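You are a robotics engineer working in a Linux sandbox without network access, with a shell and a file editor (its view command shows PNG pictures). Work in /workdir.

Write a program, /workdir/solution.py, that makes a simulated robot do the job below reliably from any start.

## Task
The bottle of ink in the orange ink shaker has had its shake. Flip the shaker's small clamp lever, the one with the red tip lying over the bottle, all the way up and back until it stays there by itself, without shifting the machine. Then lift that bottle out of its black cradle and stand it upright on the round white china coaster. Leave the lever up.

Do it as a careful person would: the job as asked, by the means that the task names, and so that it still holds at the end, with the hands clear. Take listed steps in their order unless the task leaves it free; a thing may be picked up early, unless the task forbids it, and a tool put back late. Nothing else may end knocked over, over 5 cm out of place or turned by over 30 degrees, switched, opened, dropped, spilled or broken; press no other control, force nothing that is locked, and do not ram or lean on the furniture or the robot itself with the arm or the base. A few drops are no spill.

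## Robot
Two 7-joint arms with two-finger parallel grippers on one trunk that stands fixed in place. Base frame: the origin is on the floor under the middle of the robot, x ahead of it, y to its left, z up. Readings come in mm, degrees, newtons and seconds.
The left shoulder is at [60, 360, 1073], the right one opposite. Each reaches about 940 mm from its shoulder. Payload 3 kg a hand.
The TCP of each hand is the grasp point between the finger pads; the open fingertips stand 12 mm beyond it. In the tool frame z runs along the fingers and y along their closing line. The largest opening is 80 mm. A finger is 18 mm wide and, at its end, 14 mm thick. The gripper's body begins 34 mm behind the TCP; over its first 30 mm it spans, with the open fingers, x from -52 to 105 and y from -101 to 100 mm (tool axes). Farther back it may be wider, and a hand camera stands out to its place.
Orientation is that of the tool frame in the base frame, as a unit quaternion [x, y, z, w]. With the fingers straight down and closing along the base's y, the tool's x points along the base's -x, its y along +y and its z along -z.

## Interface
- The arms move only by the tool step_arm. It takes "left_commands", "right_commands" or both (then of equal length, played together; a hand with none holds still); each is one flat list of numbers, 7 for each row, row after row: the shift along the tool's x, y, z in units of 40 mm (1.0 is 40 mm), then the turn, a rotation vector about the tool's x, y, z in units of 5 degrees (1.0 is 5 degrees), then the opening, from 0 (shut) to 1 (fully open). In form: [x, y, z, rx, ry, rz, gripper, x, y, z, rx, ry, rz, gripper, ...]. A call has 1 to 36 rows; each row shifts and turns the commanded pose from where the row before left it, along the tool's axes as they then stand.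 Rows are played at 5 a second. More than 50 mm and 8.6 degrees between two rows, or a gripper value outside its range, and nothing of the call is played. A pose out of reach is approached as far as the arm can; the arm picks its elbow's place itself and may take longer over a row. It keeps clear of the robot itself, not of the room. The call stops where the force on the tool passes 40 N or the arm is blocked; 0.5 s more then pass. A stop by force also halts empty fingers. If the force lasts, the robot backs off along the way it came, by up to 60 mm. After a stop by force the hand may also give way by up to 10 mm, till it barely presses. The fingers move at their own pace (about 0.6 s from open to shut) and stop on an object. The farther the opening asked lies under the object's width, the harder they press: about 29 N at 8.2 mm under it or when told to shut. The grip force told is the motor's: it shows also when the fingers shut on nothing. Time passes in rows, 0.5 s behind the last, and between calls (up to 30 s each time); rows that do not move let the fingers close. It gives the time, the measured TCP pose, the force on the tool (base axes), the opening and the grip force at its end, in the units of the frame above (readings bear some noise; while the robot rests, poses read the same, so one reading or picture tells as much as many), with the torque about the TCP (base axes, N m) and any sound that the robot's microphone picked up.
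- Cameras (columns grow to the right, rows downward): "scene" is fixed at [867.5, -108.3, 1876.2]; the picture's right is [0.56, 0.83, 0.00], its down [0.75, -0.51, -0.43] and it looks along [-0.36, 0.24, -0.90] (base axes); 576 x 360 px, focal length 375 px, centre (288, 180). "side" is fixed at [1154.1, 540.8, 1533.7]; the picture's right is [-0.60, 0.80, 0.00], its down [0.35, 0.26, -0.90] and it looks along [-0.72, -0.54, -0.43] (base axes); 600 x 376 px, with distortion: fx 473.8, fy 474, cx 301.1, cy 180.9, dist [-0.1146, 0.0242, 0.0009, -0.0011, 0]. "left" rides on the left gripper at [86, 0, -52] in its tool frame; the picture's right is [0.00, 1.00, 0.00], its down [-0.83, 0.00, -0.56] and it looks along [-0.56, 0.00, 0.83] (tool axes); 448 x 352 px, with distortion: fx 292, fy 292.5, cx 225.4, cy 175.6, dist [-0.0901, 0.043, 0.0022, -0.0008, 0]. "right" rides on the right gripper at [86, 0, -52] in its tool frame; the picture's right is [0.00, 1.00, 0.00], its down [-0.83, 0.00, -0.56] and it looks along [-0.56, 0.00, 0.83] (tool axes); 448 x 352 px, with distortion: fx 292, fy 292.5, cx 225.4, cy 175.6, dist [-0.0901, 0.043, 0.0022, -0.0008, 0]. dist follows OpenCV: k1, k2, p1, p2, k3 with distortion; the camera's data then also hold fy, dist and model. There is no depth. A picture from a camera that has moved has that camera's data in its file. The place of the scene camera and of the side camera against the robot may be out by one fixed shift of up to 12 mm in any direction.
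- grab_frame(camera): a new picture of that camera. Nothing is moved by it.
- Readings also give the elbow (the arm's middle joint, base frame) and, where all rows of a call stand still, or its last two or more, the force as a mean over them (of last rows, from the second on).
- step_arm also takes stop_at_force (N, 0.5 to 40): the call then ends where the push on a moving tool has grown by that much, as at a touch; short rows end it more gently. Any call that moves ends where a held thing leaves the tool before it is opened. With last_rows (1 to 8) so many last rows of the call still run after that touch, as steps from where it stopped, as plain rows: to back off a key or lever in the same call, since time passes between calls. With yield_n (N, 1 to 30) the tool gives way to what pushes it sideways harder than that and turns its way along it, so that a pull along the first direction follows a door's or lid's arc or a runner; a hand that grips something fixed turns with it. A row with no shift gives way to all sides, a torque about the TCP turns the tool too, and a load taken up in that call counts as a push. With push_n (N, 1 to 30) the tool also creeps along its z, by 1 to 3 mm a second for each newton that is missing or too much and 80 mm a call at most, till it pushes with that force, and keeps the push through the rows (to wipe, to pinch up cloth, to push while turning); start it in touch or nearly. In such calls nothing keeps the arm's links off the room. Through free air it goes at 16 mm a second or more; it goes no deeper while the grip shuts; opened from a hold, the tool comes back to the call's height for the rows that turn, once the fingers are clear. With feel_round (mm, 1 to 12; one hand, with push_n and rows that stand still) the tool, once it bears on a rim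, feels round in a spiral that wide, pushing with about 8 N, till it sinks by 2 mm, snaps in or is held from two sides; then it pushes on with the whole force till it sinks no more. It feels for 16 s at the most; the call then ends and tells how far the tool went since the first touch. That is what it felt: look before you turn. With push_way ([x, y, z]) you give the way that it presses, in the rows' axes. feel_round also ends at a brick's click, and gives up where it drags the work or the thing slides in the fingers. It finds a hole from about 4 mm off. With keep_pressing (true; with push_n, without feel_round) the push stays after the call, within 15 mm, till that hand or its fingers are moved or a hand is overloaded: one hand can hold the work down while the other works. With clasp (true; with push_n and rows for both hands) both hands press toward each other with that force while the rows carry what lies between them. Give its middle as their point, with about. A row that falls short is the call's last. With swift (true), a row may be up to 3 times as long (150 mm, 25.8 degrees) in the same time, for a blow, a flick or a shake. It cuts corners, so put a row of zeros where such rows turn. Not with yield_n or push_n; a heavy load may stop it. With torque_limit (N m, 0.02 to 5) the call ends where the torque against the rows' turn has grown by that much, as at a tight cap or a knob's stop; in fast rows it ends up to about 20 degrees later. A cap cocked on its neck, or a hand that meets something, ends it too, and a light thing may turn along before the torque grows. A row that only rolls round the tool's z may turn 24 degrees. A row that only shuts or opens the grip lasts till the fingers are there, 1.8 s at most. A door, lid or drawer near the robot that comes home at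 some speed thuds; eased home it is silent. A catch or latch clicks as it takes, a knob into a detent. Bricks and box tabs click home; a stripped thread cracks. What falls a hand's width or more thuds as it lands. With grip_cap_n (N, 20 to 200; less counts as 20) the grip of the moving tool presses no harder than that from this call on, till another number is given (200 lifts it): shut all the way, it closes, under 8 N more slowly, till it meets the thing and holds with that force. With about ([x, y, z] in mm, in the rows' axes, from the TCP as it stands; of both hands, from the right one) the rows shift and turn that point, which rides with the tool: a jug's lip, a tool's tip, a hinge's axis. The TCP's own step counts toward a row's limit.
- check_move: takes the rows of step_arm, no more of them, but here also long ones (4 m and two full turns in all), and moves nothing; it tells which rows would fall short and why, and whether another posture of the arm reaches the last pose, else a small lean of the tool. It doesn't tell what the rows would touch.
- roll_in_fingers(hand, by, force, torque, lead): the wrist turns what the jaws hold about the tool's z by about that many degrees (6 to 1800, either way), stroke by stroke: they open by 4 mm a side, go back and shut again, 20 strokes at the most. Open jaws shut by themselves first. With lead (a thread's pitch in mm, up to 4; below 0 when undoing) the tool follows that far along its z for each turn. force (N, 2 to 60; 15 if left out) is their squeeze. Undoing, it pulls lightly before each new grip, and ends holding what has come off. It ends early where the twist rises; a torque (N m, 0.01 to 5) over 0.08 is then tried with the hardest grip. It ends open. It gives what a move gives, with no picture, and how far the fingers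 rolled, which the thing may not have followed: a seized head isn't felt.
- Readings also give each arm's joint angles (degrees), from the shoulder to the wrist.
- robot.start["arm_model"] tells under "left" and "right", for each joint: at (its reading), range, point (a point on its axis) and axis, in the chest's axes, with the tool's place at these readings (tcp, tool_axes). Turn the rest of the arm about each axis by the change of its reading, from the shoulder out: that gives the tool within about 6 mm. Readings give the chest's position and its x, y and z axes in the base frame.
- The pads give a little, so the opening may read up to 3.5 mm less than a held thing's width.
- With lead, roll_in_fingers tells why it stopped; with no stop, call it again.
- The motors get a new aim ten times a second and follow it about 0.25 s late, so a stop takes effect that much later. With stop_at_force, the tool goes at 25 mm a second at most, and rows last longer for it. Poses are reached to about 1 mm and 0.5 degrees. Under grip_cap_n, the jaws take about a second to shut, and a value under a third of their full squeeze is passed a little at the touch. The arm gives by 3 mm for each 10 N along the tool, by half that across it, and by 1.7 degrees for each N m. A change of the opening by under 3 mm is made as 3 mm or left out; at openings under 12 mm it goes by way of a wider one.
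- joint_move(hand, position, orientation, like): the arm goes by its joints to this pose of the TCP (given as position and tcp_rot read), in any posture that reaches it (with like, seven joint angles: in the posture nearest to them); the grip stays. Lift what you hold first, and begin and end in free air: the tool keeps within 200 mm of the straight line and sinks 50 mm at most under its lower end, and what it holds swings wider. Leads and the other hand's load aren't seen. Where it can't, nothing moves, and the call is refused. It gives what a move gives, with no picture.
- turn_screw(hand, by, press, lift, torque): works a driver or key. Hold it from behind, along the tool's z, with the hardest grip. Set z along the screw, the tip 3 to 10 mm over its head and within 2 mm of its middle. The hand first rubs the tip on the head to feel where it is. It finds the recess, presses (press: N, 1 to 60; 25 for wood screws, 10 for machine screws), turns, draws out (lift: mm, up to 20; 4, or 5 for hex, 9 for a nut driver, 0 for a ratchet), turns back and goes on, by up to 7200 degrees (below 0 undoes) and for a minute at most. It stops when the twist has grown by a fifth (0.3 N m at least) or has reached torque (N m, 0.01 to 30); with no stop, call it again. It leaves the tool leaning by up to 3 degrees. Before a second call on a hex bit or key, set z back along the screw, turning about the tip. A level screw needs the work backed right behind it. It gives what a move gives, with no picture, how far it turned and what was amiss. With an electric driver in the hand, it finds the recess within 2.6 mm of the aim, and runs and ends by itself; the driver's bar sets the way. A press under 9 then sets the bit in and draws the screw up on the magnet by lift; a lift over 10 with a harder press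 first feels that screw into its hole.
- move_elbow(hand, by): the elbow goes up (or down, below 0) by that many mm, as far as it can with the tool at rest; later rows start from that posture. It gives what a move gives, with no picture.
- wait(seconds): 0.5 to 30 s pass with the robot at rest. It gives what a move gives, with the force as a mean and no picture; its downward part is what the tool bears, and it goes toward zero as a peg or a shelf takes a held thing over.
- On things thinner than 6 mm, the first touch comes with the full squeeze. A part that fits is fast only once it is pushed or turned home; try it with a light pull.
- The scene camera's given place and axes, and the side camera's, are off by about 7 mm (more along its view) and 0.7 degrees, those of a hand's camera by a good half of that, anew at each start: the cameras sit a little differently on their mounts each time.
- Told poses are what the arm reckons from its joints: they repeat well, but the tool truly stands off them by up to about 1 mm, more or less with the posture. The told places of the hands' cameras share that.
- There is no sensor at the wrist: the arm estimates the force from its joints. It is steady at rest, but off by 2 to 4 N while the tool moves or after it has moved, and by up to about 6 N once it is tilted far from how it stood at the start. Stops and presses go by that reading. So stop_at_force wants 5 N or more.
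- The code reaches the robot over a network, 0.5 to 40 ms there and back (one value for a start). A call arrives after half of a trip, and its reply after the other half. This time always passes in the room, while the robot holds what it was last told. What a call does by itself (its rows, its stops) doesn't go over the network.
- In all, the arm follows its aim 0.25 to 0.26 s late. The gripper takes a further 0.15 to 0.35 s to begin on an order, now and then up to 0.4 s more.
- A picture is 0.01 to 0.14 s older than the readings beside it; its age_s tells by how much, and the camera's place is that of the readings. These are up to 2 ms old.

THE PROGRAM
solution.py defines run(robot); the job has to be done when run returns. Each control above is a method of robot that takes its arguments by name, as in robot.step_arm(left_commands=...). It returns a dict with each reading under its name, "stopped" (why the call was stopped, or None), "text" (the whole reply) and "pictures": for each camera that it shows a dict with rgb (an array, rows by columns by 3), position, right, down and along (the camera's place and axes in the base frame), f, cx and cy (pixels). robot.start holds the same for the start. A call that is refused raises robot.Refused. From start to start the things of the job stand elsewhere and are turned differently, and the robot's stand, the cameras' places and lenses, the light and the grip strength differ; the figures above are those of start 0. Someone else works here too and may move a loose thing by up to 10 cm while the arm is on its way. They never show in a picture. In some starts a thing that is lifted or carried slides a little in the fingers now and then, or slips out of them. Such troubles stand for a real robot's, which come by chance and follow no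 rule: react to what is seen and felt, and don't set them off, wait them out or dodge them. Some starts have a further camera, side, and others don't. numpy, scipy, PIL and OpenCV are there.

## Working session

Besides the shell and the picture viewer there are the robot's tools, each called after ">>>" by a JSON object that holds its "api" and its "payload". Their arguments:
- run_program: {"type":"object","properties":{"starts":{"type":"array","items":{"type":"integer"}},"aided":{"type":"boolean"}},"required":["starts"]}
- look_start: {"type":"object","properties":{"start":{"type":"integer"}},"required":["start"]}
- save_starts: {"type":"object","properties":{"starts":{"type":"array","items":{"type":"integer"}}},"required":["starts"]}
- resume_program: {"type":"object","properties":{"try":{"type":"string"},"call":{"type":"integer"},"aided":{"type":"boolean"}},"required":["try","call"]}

Start 0 reads:
t: 0.0
left_position: [480.9, 327.0, 1349.9]
left_tcp_rot: [0.0, 1.0, 0.0, -0.001]
left_force: [0.0, 0.0, 0.0]
left_moment: [0.0, 0.0, 0.0]
left_opening: 80.0
left_gripper_force: 0.0
left_joint angles: [-0.2, -19.1, 3.5, 97.4, 1.1, 101.7, 3.3]
left_elbow: [35.1, 354.7, 1398.9]
right_position: [467.4, -129.2, 1374.4]
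right_tcp_rot: [-0.001, 1.0, 0.0, 0.0]
right_force: [0.0, 0.0, 0.0]
right_moment: [0.0, 0.0, 0.0]
right_opening: 80.0
right_gripper_force: 0.0
right_joint angles: [22.9, -8.9, 5.7, 83.2, 1.0, 105.7, 28.7]
right_elbow: [86.1, -340.0, 1397.9]
chest position: [0.1, -0.1, 1073.0]
chest axes: [[1.0, 0.0, 0.0], [0.0, 1.0, 0.0], [0.0, 0.0, 1.0]]
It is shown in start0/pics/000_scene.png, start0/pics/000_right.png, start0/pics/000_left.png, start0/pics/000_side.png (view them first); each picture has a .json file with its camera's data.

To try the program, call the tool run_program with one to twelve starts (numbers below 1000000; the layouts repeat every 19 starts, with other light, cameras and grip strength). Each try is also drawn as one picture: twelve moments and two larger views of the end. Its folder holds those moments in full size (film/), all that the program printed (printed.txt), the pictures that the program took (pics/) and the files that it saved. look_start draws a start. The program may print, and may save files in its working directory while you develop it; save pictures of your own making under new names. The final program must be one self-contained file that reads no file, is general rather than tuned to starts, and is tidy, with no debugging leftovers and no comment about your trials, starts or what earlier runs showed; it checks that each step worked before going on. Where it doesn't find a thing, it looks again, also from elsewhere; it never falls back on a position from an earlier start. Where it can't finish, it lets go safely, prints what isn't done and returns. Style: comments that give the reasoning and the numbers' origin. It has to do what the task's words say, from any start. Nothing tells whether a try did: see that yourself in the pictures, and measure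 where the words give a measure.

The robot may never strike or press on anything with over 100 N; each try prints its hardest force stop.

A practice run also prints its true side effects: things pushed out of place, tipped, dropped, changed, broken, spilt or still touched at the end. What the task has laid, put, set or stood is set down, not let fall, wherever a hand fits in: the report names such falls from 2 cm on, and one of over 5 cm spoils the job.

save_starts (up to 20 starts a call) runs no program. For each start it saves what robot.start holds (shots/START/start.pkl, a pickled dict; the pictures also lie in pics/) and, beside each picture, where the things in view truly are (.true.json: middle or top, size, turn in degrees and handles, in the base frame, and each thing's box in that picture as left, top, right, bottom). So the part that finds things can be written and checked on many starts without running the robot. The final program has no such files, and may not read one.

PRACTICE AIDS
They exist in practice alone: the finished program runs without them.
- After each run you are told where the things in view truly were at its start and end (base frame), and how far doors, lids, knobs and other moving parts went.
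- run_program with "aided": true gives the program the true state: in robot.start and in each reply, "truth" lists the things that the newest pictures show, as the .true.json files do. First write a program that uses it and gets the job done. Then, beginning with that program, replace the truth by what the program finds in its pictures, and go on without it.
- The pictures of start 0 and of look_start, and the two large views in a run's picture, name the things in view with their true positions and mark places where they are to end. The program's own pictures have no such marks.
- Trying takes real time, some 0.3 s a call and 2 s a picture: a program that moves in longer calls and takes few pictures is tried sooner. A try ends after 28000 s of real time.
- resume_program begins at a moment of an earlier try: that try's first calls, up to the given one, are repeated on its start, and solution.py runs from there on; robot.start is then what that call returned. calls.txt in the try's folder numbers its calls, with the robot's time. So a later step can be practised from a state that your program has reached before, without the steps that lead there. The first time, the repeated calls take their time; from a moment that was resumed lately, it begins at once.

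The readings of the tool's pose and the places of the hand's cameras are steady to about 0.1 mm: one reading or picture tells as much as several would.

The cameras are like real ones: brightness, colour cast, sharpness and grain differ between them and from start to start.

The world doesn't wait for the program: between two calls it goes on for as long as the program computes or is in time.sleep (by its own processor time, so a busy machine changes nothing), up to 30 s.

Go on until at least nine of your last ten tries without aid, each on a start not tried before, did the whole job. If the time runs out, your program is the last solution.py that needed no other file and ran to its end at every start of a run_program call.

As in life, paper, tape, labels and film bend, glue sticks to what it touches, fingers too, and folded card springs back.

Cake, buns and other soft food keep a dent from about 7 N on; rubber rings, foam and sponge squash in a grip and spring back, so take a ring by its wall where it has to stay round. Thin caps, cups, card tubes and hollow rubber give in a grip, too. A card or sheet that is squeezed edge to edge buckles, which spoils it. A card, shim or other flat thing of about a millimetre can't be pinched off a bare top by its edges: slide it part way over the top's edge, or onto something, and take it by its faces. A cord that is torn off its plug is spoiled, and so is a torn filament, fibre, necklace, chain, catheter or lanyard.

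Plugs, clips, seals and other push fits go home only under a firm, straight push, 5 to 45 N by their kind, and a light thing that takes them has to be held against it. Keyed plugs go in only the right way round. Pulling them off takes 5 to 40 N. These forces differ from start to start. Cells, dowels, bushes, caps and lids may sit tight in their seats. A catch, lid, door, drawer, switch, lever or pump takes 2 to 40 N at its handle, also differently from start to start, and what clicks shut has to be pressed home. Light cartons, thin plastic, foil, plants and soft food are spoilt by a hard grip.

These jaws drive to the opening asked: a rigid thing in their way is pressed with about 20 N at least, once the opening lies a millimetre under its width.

```bash
cd /workdir; ls -laR . | head -50; cat start0/pics/*.json; nproc; free -g; python3 -c "import cv2, scipy, numpy; print(cv2.__version__, scipy.__version__, numpy.__version__)"; pip list 2>/dev/null
```

```text
.:
total 16
drwxr-xr-x  4 agent agent 4096 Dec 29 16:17 .
drwxr-xr-x 22 root  root  4096 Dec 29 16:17 ..
drwxr-xr-x  2 agent agent 4096 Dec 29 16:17 pics
drwxr-xr-x  3 agent agent 4096 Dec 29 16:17 start0

./pics:
total 8
drwxr-xr-x 2 agent agent 4096 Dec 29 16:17 .
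drwxr-xr-x 4 agent agent 4096 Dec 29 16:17 ..

./start0:
total 12
drwxr-xr-x 3 agent agent 4096 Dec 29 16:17 .
drwxr-xr-x 4 agent agent 4096 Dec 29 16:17 ..
drwxr-xr-x 2 agent agent 4096 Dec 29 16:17 pics

./start0/pics:
total 1120
drwxr-xr-x 2 agent agent   4096 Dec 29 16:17 .
drwxr-xr-x 3 agent agent   4096 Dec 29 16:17 ..
-rw-r--r-- 1 agent agent    269 Jan  1  1970 000_left.json
-rw-r--r-- 1 agent agent 217689 Jan  1  1970 000_left.png
-rw-r--r-- 1 agent agent    268 Jan  1  1970 000_right.json
-rw-r--r-- 1 agent agent 198779 Jan  1  1970 000_right.png
-rw-r--r-- 1 agent agent    195 Jan  1  1970 000_scene.json
-rw-r--r-- 1 agent agent 361215 Jan  1  1970 000_scene.png
-rw-r--r-- 1 agent agent    275 Jan  1  1970 000_side.json
-rw-r--r-- 1 agent agent 335080 Jan  1  1970 000_side.png
{"position": [394.3, 326.7, 1403.3], "right": [-0.0004, 1.0, 0.0009], "down": [0.8278, -0.0001, 0.561], "along": [0.561, 0.001, -0.8278], "f": 292.0, "cx": 225.4, "cy": 175.6, "fy": 292.5, "dist": [-0.0901, 0.043, 0.0022, -0.0008, 0], "model": "radial", "age_s": 0.095}{"position": [379.6, -128.7, 1425.3], "right": [-0.0027, 1.0, 0.0007], "down": [0.827, 0.0018, 0.562], "along": [0.562, 0.0021, -0.827], "f": 292.0, "cx": 225.4, "cy": 175.6, "fy": 292.5, "dist": [-0.0901, 0.043, 0.0022, -0.0008, 0], "model": "radial", "age_s": 0.079}{"position": [867.5, -108.3, 1876.2], "right": [0.5622, 0.827, 0.0], "down": [0.7464, -0.5074, -0.4306], "along": [-0.3561, 0.2421, -0.9025], "f": 374.9, "cx": 288.0, "cy": 180.0, "age_s": 0.072}{"position": [1154.1, 540.8, 1533.7], "right": [-0.5961, 0.8029, 0.0], "down": [0.3467, 0.2574, -0.902], "along": [-0.7242, -0.5377, -0.4318], "f": 473.8, "cx": 301.1, "cy": 180.9, "fy": 474.0, "dist": [-0.1146, 0.0242, 0.0009, -0.0011, 0], "model": "radial", "age_s": 0.095}2
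               total        used        free      shared  buff/cache   available
Mem:               3           0           3           0           0           3
Swap:              0           0           0
4.12.0 1.16.1 2.3.5
```

View /workdir/start0/pics/000_scene.png

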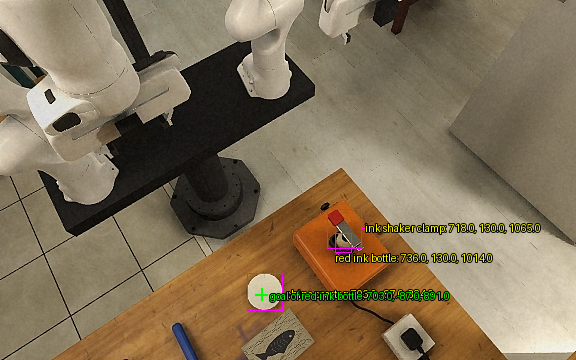

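View /workdir/start0/pics/000_right.png

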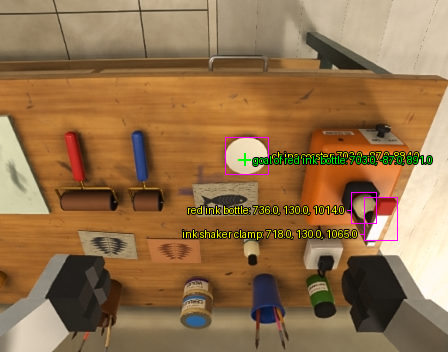

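View /workdir/start0/pics/000_left.png

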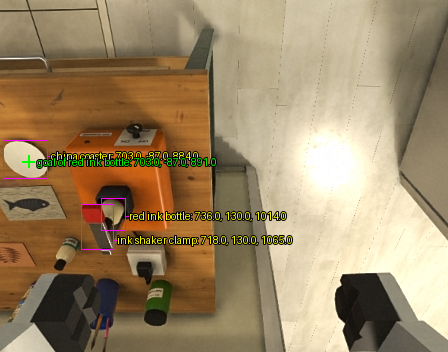

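View /workdir/start0/pics/000_side.png

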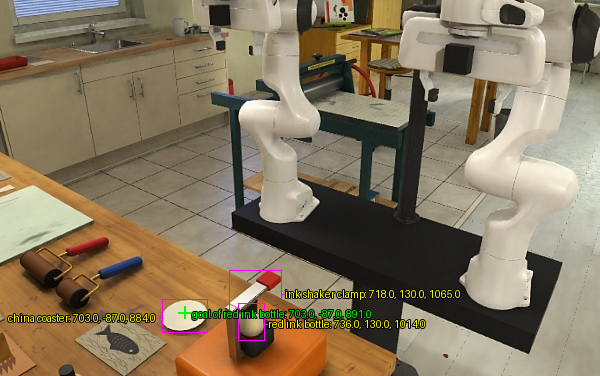

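>>> {"api": "save_starts", "payload": {"starts": [0,1,2,3,4,5,6,7,8,9,10,11,12,13,14,15,16,17,18]}}

```text
shots/0: start.pkl, pics/000_scene.true.json, pics/000_right.true.json, pics/000_left.true.json, pics/000_side.true.json
shots/1: start.pkl, pics/000_scene.true.json, pics/000_right.true.json, pics/000_left.true.json, pics/000_side.true.json
shots/2: start.pkl, pics/000_scene.true.json, pics/000_right.true.json, pics/000_left.true.json, pics/000_side.true.json
shots/3: start.pkl, pics/000_scene.true.json, pics/000_right.true.json, pics/000_left.true.json, pics/000_side.true.json
shots/4: start.pkl, pics/000_scene.true.json, pics/000_right.true.json, pics/000_left.true.json, pics/000_side.true.json
shots/5: start.pkl, pics/000_scene.true.json, pics/000_right.true.json, pics/000_left.true.json, pics/000_side.true.json
shots/6: start.pkl, pics/000_scene.true.json, pics/000_right.true.json, pics/000_left.true.json, pics/000_side.true.json
shots/7: start.pkl, pics/000_scene.true.json, pics/000_right.true.json, pics/000_left.true.json, pics/000_side.true.json
shots/8: start.pkl, pics/000_scene.true.json, pics/000_right.true.json, pics/000_left.true.json, pics/000_side.true.json
shots/9: start.pkl, pics/000_scene.true.json, pics/000_right.true.json, pics/000_left.true.json, pics/000_side.true.json
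shots/10: start.pkl, pics/000_scene.true.json, pics/000_right.true.json, pics/000_left.true.json, pics/000_side.true.json
shots/11: start.pkl, pics/000_scene.true.json, pics/000_right.true.json, pics/000_left.true.json, pics/000_side.true.json
shots/12: start.pkl, pics/000_scene.true.json, pics/000_right.true.json, pics/000_left.true.json, pics/000_side.true.json
shots/13: start.pkl, pics/000_scene.true.json, pics/000_right.true.json, pics/000_left.true.json, pics/000_side.true.json
shots/14: start.pkl, pics/000_scene.true.json, pics/000_right.true.json, pics/000_left.true.json, pics/000_side.true.json
shots/15: start.pkl, pics/000_scene.true.json, pics/000_right.true.json, pics/000_left.true.json, pics/000_side.true.json
shots/16: start.pkl, pics/000_scene.true.json, pics/000_right.true.json, pics/000_left.true.json, pics/000_side.true.json
shots/17: start.pkl, pics/000_scene.true.json, pics/000_right.true.json, pics/000_left.true.json, pics/000_side.true.json
shots/18: start.pkl, pics/000_scene.true.json, pics/000_right.true.json, pics/000_left.true.json, pics/000_side.true.json
```

```bash
cd /workdir; ls shots/0 shots/0/pics; cat shots/0/pics/000_scene.true.json; echo; cat shots/0/pics/000_right.true.json; echo; python3 -c "
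import pickle
s=pickle.load(open('shots/0/start.pkl','rb'))
for k,v in s.items():
    if k=='pictures':
        for c,p in v.items(): print(c,{a:(b if a!='rgb' else b.shape) for a,b in p.items()})
    else: print(k,':',v)
"
```

```text
shots/0:
pics
start.pkl

shots/0/pics:
000_left.json
000_left.png
000_left.true.json
000_right.json
000_right.png
000_right.true.json
000_scene.json
000_scene.png
000_scene.true.json
000_side.json
000_side.png
000_side.true.json
{"time_s": 0.0, "things": [{"name": "ink shaker clamp", "centre": [718.0, 130.0, 1065.0], "handles": [[691.0, 130.0, 1067.0]], "moves": "turns", "axis": [0.0, -1.0, 0.0], "pivot": [776.0, 130.0, 1063.0], "now": -2.5, "shut_open": [-100.0, 0.0], "box": [327, 209, 361, 248]}, {"name": "red ink bottle", "centre": [736.0, 130.0, 1014.0], "size": [37.0, 37.0, 82.0], "yaw": 90.0, "tilt": 0, "foot_top_z": [973.0, 1055.0], "box": [335, 233, 351, 252]}, {"name": "china coaster", "centre": [703.0, -87.0, 884.0], "size": [87.0, 87.0, 8.0], "yaw": 110.0, "tilt": 0, "foot_top_z": [880.0, 888.0], "box": [247, 273, 282, 310]}]}
{"time_s": 0.0, "things": [{"name": "ink shaker clamp", "centre": [718.0, 130.0, 1065.0], "handles": [[691.0, 130.0, 1067.0]], "moves": "turns", "axis": [0.0, -1.0, 0.0], "pivot": [776.0, 130.0, 1063.0], "now": -2.5, "shut_open": [-100.0, 0.0], "box": [364, 197, 397, 240]}, {"name": "red ink bottle", "centre": [736.0, 130.0, 1014.0], "size": [37.0, 37.0, 82.0], "yaw": 90.0, "tilt": 0, "foot_top_z": [973.0, 1055.0], "box": [351, 192, 376, 223]}, {"name": "china coaster", "centre": [703.0, -87.0, 884.0], "size": [87.0, 87.0, 8.0], "yaw": 110.0, "tilt": 0, "foot_top_z": [880.0, 888.0], "box": [225, 137, 268, 174]}]}
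stopped : None
text : t: 0.0
left_position: [480.9, 327.0, 1349.9]
left_tcp_rot: [0.0, 1.0, 0.0, -0.001]
left_force: [0.0, 0.0, 0.0]
left_moment: [0.0, 0.0, 0.0]
left_opening: 80.0
left_gripper_force: 0.0
left_joint angles: [-0.2, -19.1, 3.5, 97.4, 1.1, 101.7, 3.3]
left_elbow: [35.1, 354.7, 1398.9]
right_position: [467.4, -129.2, 1374.4]
right_tcp_rot: [-0.001, 1.0, 0.0, 0.0]
right_force: [0.0, 0.0, 0.0]
right_moment: [0.0, 0.0, 0.0]
right_opening: 80.0
right_gripper_force: 0.0
right_joint angles: [22.9, -8.9, 5.7, 83.2, 1.0, 105.7, 28.7]
right_elbow: [86.1, -340.0, 1397.9]
chest position: [0.1, -0.1, 1073.0]
chest axes: [[1.0, 0.0, 0.0], [0.0, 1.0, 0.0], [0.0, 0.0, 1.0]]
t : 0.0
left_position : [480.9, 327.0, 1349.9]
left_tcp_rot : [0.0, 1.0, 0.0, -0.001]
left_force : [0.0, 0.0, 0.0]
left_moment : [0.0, 0.0, 0.0]
left_opening : 80.0
left_gripper_force : 0.0
left_joint angles : [-0.2, -19.1, 3.5, 97.4, 1.1, 101.7, 3.3]
left_elbow : [35.1, 354.7, 1398.9]
right_position : [467.4, -129.2, 1374.4]
right_tcp_rot : [-0.001, 1.0, 0.0, 0.0]
right_force : [0.0, 0.0, 0.0]
right_moment : [0.0, 0.0, 0.0]
right_opening : 80.0
right_gripper_force : 0.0
right_joint angles : [22.9, -8.9, 5.7, 83.2, 1.0, 105.7, 28.7]
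right_elbow : [86.1, -340.0, 1397.9]
chest position : [0.1, -0.1, 1073.0]
chest axes : [[1.0, 0.0, 0.0], [0.0, 1.0, 0.0], [0.0, 0.0, 1.0]]
scene {'position': array([ 867.5, -108.3, 1876.2]), 'right': array([0.5622, 0.827 , 0.    ]), 'down': array([ 0.7464, -0.5074, -0.4306]), 'along': array([-0.3561,  0.2421, -0.9025]), 'f': 374.9, 'cx': 288.0, 'cy': 180.0, 'age_s': 0.072, 'rgb': (360, 576, 3)}
right {'position': array([ 379.6, -128.7, 1425.3]), 'right': array([-2.7e-03,  1.0e+00,  7.0e-04]), 'down': array([0.827 , 0.0018, 0.562 ]), 'along': array([ 0.562 ,  0.0021, -0.827 ]), 'f': 292.0, 'cx': 225.4, 'cy': 175.6, 'fy': 292.5, 'dist': array([-0.0901,  0.043 ,  0.0022, -0.0008,  0.    ]), 'model': 'radial', 'age_s': 0.079, 'rgb': (352, 448, 3)}
left {'position': array([ 394.3,  326.7, 1403.3]), 'right': array([-4.e-04,  1.e+00,  9.e-04]), 'down': array([ 8.278e-01, -1.000e-04,  5.610e-01]), 'along': array([ 0.561 ,  0.001 , -0.8278]), 'f': 292.0, 'cx': 225.4, 'cy': 175.6, 'fy': 292.5, 'dist': array([-0.0901,  0.043 ,  0.0022, -0.0008,  0.    ]), 'model': 'radial', 'age_s': 0.095, 'rgb': (352, 448, 3)}
side {'position': array([1154.1,  540.8, 1533.7]), 'right': array([-0.5961,  0.8029,  0.    ]), 'down': array([ 0.3467,  0.2574, -0.902 ]), 'along': array([-0.7242, -0.5377, -0.4318]), 'f': 473.8, 'cx': 301.1, 'cy': 180.9, 'fy': 474.0, 'dist': array([-0.1146,  0.0242,  0.0009, -0.0011,  0.    ]), 'model': 'radial', 'age_s': 0.095, 'rgb': (376, 600, 3)}
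arm_model : {'left': {'at': [-0.17, -19.08, 3.51, 97.38, 1.13, 101.74, 3.34], 'range': [[-164.0, 164.0], [-99.0, 99.0], [-164.0, 164.0], [6.0, 174.0], [-164.0, 164.0], [-33.0, 179.0], [-209.0, 119.0]], 'point': [[60.0, 360.0, 0.0], [60.0, 360.0, 0.0], [-43.3, 359.7, 298.6], [34.6, 354.9, 325.6], [393.2, 332.0, 484.0], [393.2, 332.0, 484.0], [480.9, 326.9, 376.8]], 'axis': [[0.0, 0.0, -1.0], [-0.003, 1.0, 0.0], [0.3268, 0.001, -0.9451], [0.0548, 0.9983, 0.02], [-0.9777, 0.0577, -0.2021], [0.0588, 0.9983, 0.0007], [0.0014, -0.0008, 1.0]], 'slides': [False, False, False, False, False, False, False], 'tcp': [480.8, 327.0, 276.8], 'tool_axes': [[-1.0, 0.0006, 0.0014], [0.0006, 1.0, 0.0008], [-0.0014, 0.0008, -1.0]]}, 'right': {'at': [22.86, -8.91, 5.72, 83.17, 0.96, 105.69, 28.68], 'range': [[-164.0, 164.0], [-99.0, 99.0], [-164.0, 164.0], [6.0, 174.0], [-164.0, 164.0], [-33.0, 179.0], [-209.0, 119.0]], 'point': [[60.0, -360.0, 0.0], [60.0, -360.0, 0.0], [14.9, -379.0, 312.2], [86.4, -339.9, 324.9], [390.3, -171.6, 508.2], [390.3, -171.6, 508.2], [467.4, -129.2, 401.2]], 'axis': [[0.0, 0.0, 1.0], [-0.3885, 0.9214, 0.0], [-0.1427, -0.0602, 0.9879], [-0.4774, 0.8786, -0.0154], [0.8439, 0.4633, 0.2705], [-0.4814, 0.8765, 0.0006], [-0.0002, 0.0006, -1.0]], 'slides': [False, False, False, False, False, False, False], 'tcp': [467.4, -129.1, 301.2], 'tool_axes': [[-1.0, -0.0016, 0.0002], [-0.0016, 1.0, 0.0006], [-0.0002, 0.0006, -1.0]]}}
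```

```bash
cd /workdir; cat > tab.py <<'E'
import json,glob,pickle,numpy as np,sys
for s in map(int,sys.argv[1:]):
    st=pickle.load(open(f'shots/{s}/start.pkl','rb'))
    T={}; seen={}
    for f in sorted(glob.glob(f'shots/{s}/pics/*.true.json')):
        cam=f.split('_')[-1].split('.')[0]
        for t in json.load(open(f))['things']:
            T[t['name']]=t; seen.setdefault(t['name'],[]).append(cam[:2])
    print('---',s,list(st['pictures']),'L',st['left_position'],'R',st['right_position'],st['chest position'], st['pictures']['scene']['position'])
    for n,t in T.items():
        print('   ',n,{k:v for k,v in t.items() if k not in('name','box','moves','tilt')},seen[n])
E
python3 tab.py $(seq 0 18)
```

```text
--- 0 ['scene', 'right', 'left', 'side'] L [480.9, 327.0, 1349.9] R [467.4, -129.2, 1374.4] [0.1, -0.1, 1073.0] [ 867.5 -108.3 1876.2]
    ink shaker clamp {'centre': [718.0, 130.0, 1065.0], 'handles': [[691.0, 130.0, 1067.0]], 'axis': [0.0, -1.0, 0.0], 'pivot': [776.0, 130.0, 1063.0], 'now': -2.5, 'shut_open': [-100.0, 0.0]} ['le', 'ri', 'sc', 'si']
    red ink bottle {'centre': [736.0, 130.0, 1014.0], 'size': [37.0, 37.0, 82.0], 'yaw': 90.0, 'foot_top_z': [973.0, 1055.0]} ['le', 'ri', 'sc', 'si']
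    china coaster {'centre': [703.0, -87.0, 884.0], 'size': [87.0, 87.0, 8.0], 'yaw': 110.0, 'foot_top_z': [880.0, 888.0]} ['le', 'ri', 'sc', 'si']
--- 1 ['scene', 'right', 'left', 'side'] L [523.2, 314.5, 1348.4] R [462.6, -145.2, 1358.7] [0.0, 0.0, 1073.2] [ 544.8 -141.9 1972.6]
    ink shaker clamp {'centre': [718.0, 130.0, 1065.0], 'handles': [[691.0, 130.0, 1067.0]], 'axis': [0.0, -1.0, 0.0], 'pivot': [776.0, 130.0, 1063.0], 'now': -2.5, 'shut_open': [-100.0, 0.0]} ['le', 'ri', 'sc', 'si']
    red ink bottle {'centre': [736.0, 130.0, 1014.0], 'size': [37.0, 37.0, 82.0], 'yaw': 90.0, 'foot_top_z': [973.0, 1055.0]} ['le', 'ri', 'sc', 'si']
    china coaster {'centre': [568.0, -285.0, 884.0], 'size': [87.0, 87.0, 8.0], 'yaw': 2.0, 'foot_top_z': [880.0, 888.0]} ['le', 'ri', 'sc', 'si']
--- 2 ['scene', 'right', 'left', 'side'] L [552.6, 299.0, 1290.6] R [448.4, -185.4, 1366.1] [0.1, 0.0, 1073.0] [ 763.7 -158.3 1905.4]
    ink shaker clamp {'centre': [768.0, 80.0, 1065.0], 'handles': [[741.0, 80.0, 1067.0]], 'axis': [0.0, -1.0, 0.0], 'pivot': [826.0, 80.0, 1063.0], 'now': -2.5, 'shut_open': [-100.0, 0.0]} ['le', 'ri', 'sc', 'si']
    red ink bottle {'centre': [786.0, 80.0, 1014.0], 'size': [37.0, 37.0, 82.0], 'yaw': 90.0, 'foot_top_z': [973.0, 1055.0]} ['le', 'ri', 'sc', 'si']
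    china coaster {'centre': [664.0, -121.0, 884.0], 'size': [87.0, 87.0, 8.0], 'yaw': -109.0, 'foot_top_z': [880.0, 888.0]} ['le', 'ri', 'sc', 'si']
    ink shaker power switch {'centre': [671.0, 120.0, 923.0], 'handles': [[668.0, 120.0, 923.0]], 'axis': [1.0, 0.0, 0.0], 'pivot': [686.0, 120.0, 923.0], 'now': 0.0, 'shut_open': [0.0, 90.0]} ['le', 'ri', 'sc', 'si']
    ink shaker cradle {'centre': [799.0, 80.0, 992.0], 'axis': [0.0, -1.0, 0.0], 'now': -0.0, 'shut_open': [-6.0, 6.0]} ['le', 'ri', 'sc', 'si']
--- 3 ['scene', 'right', 'left', 'side'] L [502.6, 286.3, 1353.5] R [530.9, -173.4, 1317.4] [-0.1, -0.0, 1073.0] [ 729.3  192.1 1896.7]
    ink shaker clamp {'centre': [718.0, 80.0, 1065.0], 'handles': [[691.0, 80.0, 1067.0]], 'axis': [0.0, -1.0, 0.0], 'pivot': [776.0, 80.0, 1063.0], 'now': -2.5, 'shut_open': [-100.0, 0.0]} ['le', 'ri', 'sc', 'si']
    red ink bottle {'centre': [736.0, 80.0, 1014.0], 'size': [37.0, 37.0, 82.0], 'yaw': 90.0, 'foot_top_z': [973.0, 1055.0]} ['le', 'ri', 'sc', 'si']
    china coaster {'centre': [662.0, -106.0, 884.0], 'size': [87.0, 87.0, 8.0], 'yaw': 78.0, 'foot_top_z': [880.0, 888.0]} ['le', 'ri', 'sc', 'si']
--- 4 ['scene', 'right', 'left', 'side'] L [468.9, 306.6, 1306.8] R [477.5, -83.4, 1313.6] [0.1, 0.0, 1073.0] [ 798.5  -34.5 1862.2]
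    ink shaker clamp {'centre': [718.0, 130.0, 1065.0], 'handles': [[691.0, 130.0, 1067.0]], 'axis': [0.0, -1.0, 0.0], 'pivot': [776.0, 130.0, 1063.0], 'now': -2.5, 'shut_open': [-100.0, 0.0]} ['le', 'ri', 'sc', 'si']
    red ink bottle {'centre': [736.0, 130.0, 1014.0], 'size': [37.0, 37.0, 82.0], 'yaw': 90.0, 'foot_top_z': [973.0, 1055.0]} ['le', 'ri', 'sc', 'si']
    china coaster {'centre': [600.0, -46.0, 884.0], 'size': [87.0, 87.0, 8.0], 'yaw': 56.0, 'foot_top_z': [880.0, 888.0]} ['le', 'ri', 'sc', 'si']
    ink shaker power switch {'centre': [621.0, 170.0, 923.0], 'handles': [[618.0, 170.0, 923.0]], 'axis': [1.0, 0.0, 0.0], 'pivot': [636.0, 170.0, 923.0], 'now': 0.0, 'shut_open': [0.0, 90.0]} ['le', 'ri', 'sc', 'si']
--- 5 ['scene', 'right', 'left', 'side'] L [408.2, 263.2, 1354.1] R [450.9, -178.9, 1372.8] [0.0, 0.0, 1073.1] [ 897.2  -80.4 1887.9]
    ink shaker clamp {'centre': [718.0, 130.0, 1065.0], 'handles': [[691.0, 130.0, 1067.0]], 'axis': [0.0, -1.0, 0.0], 'pivot': [776.0, 130.0, 1063.0], 'now': -2.5, 'shut_open': [-100.0, 0.0]} ['le', 'ri', 'sc', 'si']
    red ink bottle {'centre': [736.0, 130.0, 1014.0], 'size': [37.0, 37.0, 82.0], 'yaw': 90.0, 'foot_top_z': [973.0, 1055.0]} ['le', 'ri', 'sc', 'si']
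    china coaster {'centre': [686.0, -188.0, 884.0], 'size': [87.0, 87.0, 8.0], 'yaw': 84.0, 'foot_top_z': [880.0, 888.0]} ['le', 'ri', 'sc', 'si']
--- 6 ['scene', 'right', 'left', 'side'] L [428.9, 304.1, 1325.4] R [400.1, -92.2, 1379.5] [0.1, -0.0, 1073.1] [ 824.9  -54.9 1869.8]
    ink shaker clamp {'centre': [718.0, 130.0, 1065.0], 'handles': [[691.0, 130.0, 1067.0]], 'axis': [0.0, -1.0, 0.0], 'pivot': [776.0, 130.0, 1063.0], 'now': -2.5, 'shut_open': [-100.0, 0.0]} ['le', 'ri', 'sc', 'si']
    red ink bottle {'centre': [736.0, 130.0, 1014.0], 'size': [37.0, 37.0, 82.0], 'yaw': 90.0, 'foot_top_z': [973.0, 1055.0]} ['le', 'ri', 'sc', 'si']
    china coaster {'centre': [591.0, -107.0, 884.0], 'size': [87.0, 87.0, 8.0], 'yaw': 65.0, 'foot_top_z': [880.0, 888.0]} ['le', 'ri', 'sc', 'si']
--- 7 ['scene', 'right', 'left', 'side'] L [598.8, 269.3, 1287.1] R [466.9, -132.0, 1349.1] [0.0, -0.1, 1073.0] [ 770.4  -98.6 1872.8]
    ink shaker clamp {'centre': [718.0, 130.0, 1065.0], 'handles': [[691.0, 130.0, 1067.0]], 'axis': [0.0, -1.0, 0.0], 'pivot': [776.0, 130.0, 1063.0], 'now': -2.5, 'shut_open': [-100.0, 0.0]} ['le', 'ri', 'sc', 'si']
    red ink bottle {'centre': [736.0, 130.0, 1014.0], 'size': [37.0, 37.0, 82.0], 'yaw': 90.0, 'foot_top_z': [973.0, 1055.0]} ['le', 'ri', 'sc', 'si']
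    china coaster {'centre': [633.0, -80.0, 884.0], 'size': [87.0, 87.0, 8.0], 'yaw': 136.0, 'foot_top_z': [880.0, 888.0]} ['le', 'ri', 'sc', 'si']
    ink shaker cradle {'centre': [749.0, 130.0, 992.0], 'axis': [0.0, -1.0, 0.0], 'now': -0.0, 'shut_open': [-6.0, 6.0]} ['le', 'ri', 'sc', 'si']
    ink shaker power switch {'centre': [621.0, 170.0, 923.0], 'handles': [[618.0, 170.0, 923.0]], 'axis': [1.0, 0.0, 0.0], 'pivot': [636.0, 170.0, 923.0], 'now': 0.0, 'shut_open': [0.0, 90.0]} ['le', 'ri', 'sc', 'si']
    ink shaker {'centre': [736.0, 130.0, 922.0], 'size': [170.0, 200.0, 85.0], 'yaw': -90.0, 'foot_top_z': [880.0, 965.0]} ['le', 'ri', 'sc', 'si']
--- 8 ['scene', 'right', 'left', 'side'] L [559.7, 304.3, 1310.5] R [469.2, -122.9, 1309.7] [0.0, -0.0, 1072.9] [ 520.6   51.9 1917.7]
    ink shaker clamp {'centre': [718.0, 180.0, 1065.0], 'handles': [[691.0, 180.0, 1067.0]], 'axis': [0.0, -1.0, 0.0], 'pivot': [776.0, 180.0, 1063.0], 'now': -2.5, 'shut_open': [-100.0, 0.0]} ['le', 'ri', 'sc', 'si']
    red ink bottle {'centre': [736.0, 180.0, 1014.0], 'size': [37.0, 37.0, 82.0], 'yaw': 90.0, 'foot_top_z': [973.0, 1055.0]} ['le', 'ri', 'sc', 'si']
    china coaster {'centre': [613.0, -84.0, 884.0], 'size': [87.0, 87.0, 8.0], 'yaw': -149.0, 'foot_top_z': [880.0, 888.0]} ['le', 'ri', 'sc', 'si']
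    ink shaker cradle {'centre': [749.0, 180.0, 992.0], 'axis': [0.0, -1.0, 0.0], 'now': -0.0, 'shut_open': [-6.0, 6.0]} ['le', 'ri', 'sc', 'si']
    ink shaker power switch {'centre': [621.0, 220.0, 923.0], 'handles': [[618.0, 220.0, 923.0]], 'axis': [1.0, 0.0, 0.0], 'pivot': [636.0, 220.0, 923.0], 'now': 0.0, 'shut_open': [0.0, 90.0]} ['le', 'ri', 'sc', 'si']
    ink shaker {'centre': [736.0, 180.0, 922.0], 'size': [170.0, 200.0, 85.0], 'yaw': -90.0, 'foot_top_z': [880.0, 965.0]} ['le', 'ri', 'sc', 'si']
--- 9 ['scene', 'right', 'left', 'side'] L [499.6, 316.3, 1340.9] R [452.7, -174.2, 1325.6] [0.0, 0.2, 1072.9] [ 832.6   46.9 1936.1]
    ink shaker clamp {'centre': [718.0, 130.0, 1065.0], 'handles': [[691.0, 130.0, 1067.0]], 'axis': [0.0, -1.0, 0.0], 'pivot': [776.0, 130.0, 1063.0], 'now': -2.5, 'shut_open': [-100.0, 0.0]} ['le', 'ri', 'sc', 'si']
    red ink bottle {'centre': [736.0, 130.0, 1014.0], 'size': [37.0, 37.0, 82.0], 'yaw': 90.0, 'foot_top_z': [973.0, 1055.0]} ['le', 'ri', 'sc', 'si']
    china coaster {'centre': [660.0, -195.0, 884.0], 'size': [87.0, 87.0, 8.0], 'yaw': 150.0, 'foot_top_z': [880.0, 888.0]} ['le', 'ri', 'sc', 'si']
--- 10 ['scene', 'right', 'left', 'side'] L [421.2, 240.4, 1381.5] R [466.3, -134.7, 1348.5] [-0.1, 0.0, 1072.9] [ 748.7  -14.1 1947. ]
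    ink shaker clamp {'centre': [768.0, 130.0, 1065.0], 'handles': [[741.0, 130.0, 1067.0]], 'axis': [0.0, -1.0, 0.0], 'pivot': [826.0, 130.0, 1063.0], 'now': -2.5, 'shut_open': [-100.0, 0.0]} ['le', 'ri', 'sc', 'si']
    red ink bottle {'centre': [786.0, 130.0, 1014.0], 'size': [37.0, 37.0, 82.0], 'yaw': 90.0, 'foot_top_z': [973.0, 1055.0]} ['le', 'ri', 'sc', 'si']
    china coaster {'centre': [719.0, -136.0, 884.0], 'size': [87.0, 87.0, 8.0], 'yaw': -156.0, 'foot_top_z': [880.0, 888.0]} ['le', 'ri', 'sc', 'si']
--- 11 ['scene', 'right', 'left', 'side'] L [527.8, 299.1, 1316.2] R [568.1, -180.2, 1281.1] [-0.1, 0.0, 1072.9] [ 794.2  -54.7 1870.8]
    ink shaker clamp {'centre': [718.0, 130.0, 1065.0], 'handles': [[691.0, 130.0, 1067.0]], 'axis': [0.0, -1.0, 0.0], 'pivot': [776.0, 130.0, 1063.0], 'now': -2.5, 'shut_open': [-100.0, 0.0]} ['le', 'ri', 'sc', 'si']
    red ink bottle {'centre': [736.0, 130.0, 1014.0], 'size': [37.0, 37.0, 82.0], 'yaw': 90.0, 'foot_top_z': [973.0, 1055.0]} ['le', 'ri', 'sc', 'si']
    china coaster {'centre': [712.0, -58.0, 884.0], 'size': [87.0, 87.0, 8.0], 'yaw': 179.0, 'foot_top_z': [880.0, 888.0]} ['le', 'ri', 'sc', 'si']
    blue brayer {'centre': [728.0, -310.0, 900.0], 'size': [81.0, 177.0, 39.0], 'yaw': -90.0, 'foot_top_z': [880.0, 921.0]} ['le', 'ri', 'sc', 'si']
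    ink shaker power switch {'centre': [621.0, 170.0, 923.0], 'handles': [[618.0, 170.0, 923.0]], 'axis': [1.0, 0.0, 0.0], 'pivot': [636.0, 170.0, 923.0], 'now': 0.0, 'shut_open': [0.0, 90.0]} ['le', 'ri', 'sc', 'si']
    ink shaker cradle {'centre': [749.0, 130.0, 992.0], 'axis': [0.0, -1.0, 0.0], 'now': -0.0, 'shut_open': [-6.0, 6.0]} ['le', 'ri', 'sc', 'si']
--- 12 ['scene', 'right', 'left', 'side'] L [483.7, 272.9, 1313.8] R [467.7, -129.6, 1376.3] [0.0, 0.1, 1073.0] [ 726.8  -91.2 1921.5]
    ink shaker clamp {'centre': [768.0, 180.0, 1065.0], 'handles': [[741.0, 180.0, 1067.0]], 'axis': [0.0, -1.0, 0.0], 'pivot': [826.0, 180.0, 1063.0], 'now': -2.5, 'shut_open': [-100.0, 0.0]} ['le', 'ri', 'sc', 'si']
    red ink bottle {'centre': [786.0, 180.0, 1014.0], 'size': [37.0, 37.0, 82.0], 'yaw': 90.0, 'foot_top_z': [973.0, 1055.0]} ['le', 'ri', 'sc', 'si']
    china coaster {'centre': [759.0, -90.0, 884.0], 'size': [87.0, 87.0, 8.0], 'yaw': -136.0, 'foot_top_z': [880.0, 888.0]} ['le', 'ri', 'sc', 'si']
    ink shaker power switch {'centre': [671.0, 220.0, 923.0], 'handles': [[668.0, 220.0, 923.0]], 'axis': [1.0, 0.0, 0.0], 'pivot': [686.0, 220.0, 923.0], 'now': 0.0, 'shut_open': [0.0, 90.0]} ['le', 'ri', 'sc', 'si']
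--- 13 ['scene', 'right', 'left', 'side'] L [538.8, 248.9, 1302.0] R [527.7, -226.5, 1328.4] [0.1, 0.0, 1073.1] [ 733.2  145.7 1891.9]
    ink shaker clamp {'centre': [718.0, 80.0, 1065.0], 'handles': [[691.0, 80.0, 1067.0]], 'axis': [0.0, -1.0, 0.0], 'pivot': [776.0, 80.0, 1063.0], 'now': -2.5, 'shut_open': [-100.0, 0.0]} ['le', 'ri', 'sc', 'si']
    red ink bottle {'centre': [736.0, 80.0, 1014.0], 'size': [37.0, 37.0, 82.0], 'yaw': 90.0, 'foot_top_z': [973.0, 1055.0]} ['le', 'ri', 'sc', 'si']
    china coaster {'centre': [596.0, -167.0, 884.0], 'size': [87.0, 87.0, 8.0], 'yaw': -104.0, 'foot_top_z': [880.0, 888.0]} ['le', 'ri', 'sc', 'si']
    ink shaker power switch {'centre': [621.0, 120.0, 923.0], 'handles': [[618.0, 120.0, 923.0]], 'axis': [1.0, 0.0, 0.0], 'pivot': [636.0, 120.0, 923.0], 'now': 0.0, 'shut_open': [0.0, 90.0]} ['le', 'ri', 'sc', 'si']
    ink shaker cradle {'centre': [749.0, 80.0, 992.0], 'axis': [0.0, -1.0, 0.0], 'now': -0.0, 'shut_open': [-6.0, 6.0]} ['le', 'ri', 'sc', 'si']
--- 14 ['scene', 'right', 'left', 'side'] L [542.7, 319.0, 1329.4] R [531.1, -196.3, 1294.6] [-0.0, 0.0, 1073.1] [ 802.5 -113.6 1861.6]
    ink shaker clamp {'centre': [718.0, 130.0, 1065.0], 'handles': [[691.0, 130.0, 1067.0]], 'axis': [0.0, -1.0, 0.0], 'pivot': [776.0, 130.0, 1063.0], 'now': -2.5, 'shut_open': [-100.0, 0.0]} ['le', 'ri', 'sc', 'si']
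    red ink bottle {'centre': [736.0, 130.0, 1014.0], 'size': [37.0, 37.0, 82.0], 'yaw': 90.0, 'foot_top_z': [973.0, 1055.0]} ['le', 'ri', 'sc', 'si']
    china coaster {'centre': [582.0, -114.0, 884.0], 'size': [87.0, 87.0, 8.0], 'yaw': 169.0, 'foot_top_z': [880.0, 888.0]} ['le', 'ri', 'sc', 'si']
    ink shaker cradle {'centre': [749.0, 130.0, 992.0], 'axis': [0.0, -1.0, 0.0], 'now': -0.0, 'shut_open': [-6.0, 6.0]} ['le', 'ri', 'sc', 'si']
    ink shaker power switch {'centre': [621.0, 170.0, 923.0], 'handles': [[618.0, 170.0, 923.0]], 'axis': [1.0, 0.0, 0.0], 'pivot': [636.0, 170.0, 923.0], 'now': 0.0, 'shut_open': [0.0, 90.0]} ['le', 'ri', 'sc', 'si']
    blue brayer {'centre': [728.0, -311.0, 900.0], 'size': [81.0, 177.0, 39.0], 'yaw': -90.0, 'foot_top_z': [880.0, 921.0]} ['le', 'ri', 'sc', 'si']
--- 15 ['scene', 'right', 'left', 'side'] L [445.7, 192.4, 1362.1] R [586.5, -209.1, 1294.9] [-0.0, -0.1, 1072.8] [ 822.1  -40.1 1886.5]
    ink shaker clamp {'centre': [718.0, 130.0, 1065.0], 'handles': [[691.0, 130.0, 1067.0]], 'axis': [0.0, -1.0, 0.0], 'pivot': [776.0, 130.0, 1063.0], 'now': -2.5, 'shut_open': [-100.0, 0.0]} ['le', 'ri', 'sc', 'si']
    red ink bottle {'centre': [736.0, 130.0, 1014.0], 'size': [37.0, 37.0, 82.0], 'yaw': 90.0, 'foot_top_z': [973.0, 1055.0]} ['le', 'ri', 'sc', 'si']
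    china coaster {'centre': [651.0, -143.0, 884.0], 'size': [87.0, 87.0, 8.0], 'yaw': -85.0, 'foot_top_z': [880.0, 888.0]} ['le', 'ri', 'sc', 'si']
    blue brayer {'centre': [728.0, -310.0, 900.0], 'size': [81.0, 177.0, 39.0], 'yaw': -90.0, 'foot_top_z': [880.0, 921.0]} ['le', 'ri', 'sc', 'si']
--- 16 ['scene', 'right', 'left', 'side'] L [529.2, 386.2, 1369.2] R [475.0, -99.4, 1319.4] [-0.0, -0.1, 1072.9] [ 757.4  421.7 1866.3]
    ink shaker clamp {'centre': [718.0, 180.0, 1065.0], 'handles': [[691.0, 180.0, 1067.0]], 'axis': [0.0, -1.0, 0.0], 'pivot': [776.0, 180.0, 1063.0], 'now': -2.5, 'shut_open': [-100.0, 0.0]} ['le', 'ri', 'sc', 'si']
    red ink bottle {'centre': [736.0, 180.0, 1014.0], 'size': [37.0, 37.0, 82.0], 'yaw': 90.0, 'foot_top_z': [973.0, 1055.0]} ['le', 'ri', 'sc', 'si']
    china coaster {'centre': [654.0, -37.0, 884.0], 'size': [87.0, 87.0, 8.0], 'yaw': 21.0, 'foot_top_z': [880.0, 888.0]} ['le', 'ri', 'sc', 'si']
--- 17 ['scene', 'right', 'left', 'side'] L [500.0, 231.7, 1307.4] R [555.5, -217.9, 1333.6] [0.0, -0.0, 1073.0] [ 560.1  -96.9 1881.1]
    ink shaker clamp {'centre': [768.0, 80.0, 1065.0], 'handles': [[741.0, 80.0, 1067.0]], 'axis': [0.0, -1.0, 0.0], 'pivot': [826.0, 80.0, 1063.0], 'now': -2.5, 'shut_open': [-100.0, 0.0]} ['le', 'ri', 'sc', 'si']
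    red ink bottle {'centre': [786.0, 80.0, 1014.0], 'size': [37.0, 37.0, 82.0], 'yaw': 90.0, 'foot_top_z': [973.0, 1055.0]} ['le', 'ri', 'sc', 'si']
    china coaster {'centre': [748.0, -78.0, 884.0], 'size': [87.0, 87.0, 8.0], 'yaw': 103.0, 'foot_top_z': [880.0, 888.0]} ['le', 'ri', 'sc', 'si']
    ink shaker power switch {'centre': [671.0, 120.0, 923.0], 'handles': [[668.0, 120.0, 923.0]], 'axis': [1.0, 0.0, 0.0], 'pivot': [686.0, 120.0, 923.0], 'now': 0.0, 'shut_open': [0.0, 90.0]} ['le', 'ri', 'sc', 'si']
--- 18 ['scene', 'right', 'left', 'side'] L [436.7, 211.8, 1358.7] R [510.4, -159.4, 1335.7] [0.1, -0.1, 1072.8] [ 756.8  -27.1 1902.4]
    ink shaker clamp {'centre': [718.0, 130.0, 1065.0], 'handles': [[691.0, 130.0, 1067.0]], 'axis': [0.0, -1.0, 0.0], 'pivot': [776.0, 130.0, 1063.0], 'now': -2.5, 'shut_open': [-100.0, 0.0]} ['le', 'ri', 'sc', 'si']
    red ink bottle {'centre': [736.0, 130.0, 1014.0], 'size': [37.0, 37.0, 82.0], 'yaw': 90.0, 'foot_top_z': [973.0, 1055.0]} ['le', 'ri', 'sc', 'si']
    china coaster {'centre': [591.0, -113.0, 884.0], 'size': [87.0, 87.0, 8.0], 'yaw': -105.0, 'foot_top_z': [880.0, 888.0]} ['le', 'ri', 'sc', 'si']
```

```bash
cd /workdir; mkdir -p v; python3 -c "
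import cv2,numpy as np
for cam,w,h in (('scene',576,360),('right',448,352),('left',448,352)):
  for part,rng in enumerate((range(0,9),range(9,19))):
    ims=[]
    for s in rng:
        im=cv2.imread(f'shots/{s}/pics/000_{cam}.png'); im=cv2.resize(im,(w,h)); cv2.putText(im,str(s),(5,20),0,0.7,(0,255,0),2); ims.append(im)
    while len(ims)%3: ims.append(ims[0]*0)
    cv2.imwrite(f'v/{cam}{part}.png',np.vstack([np.hstack(ims[i:i+3]) for i in range(0,len(ims),3)]))
"
```

```text
(no output)
```

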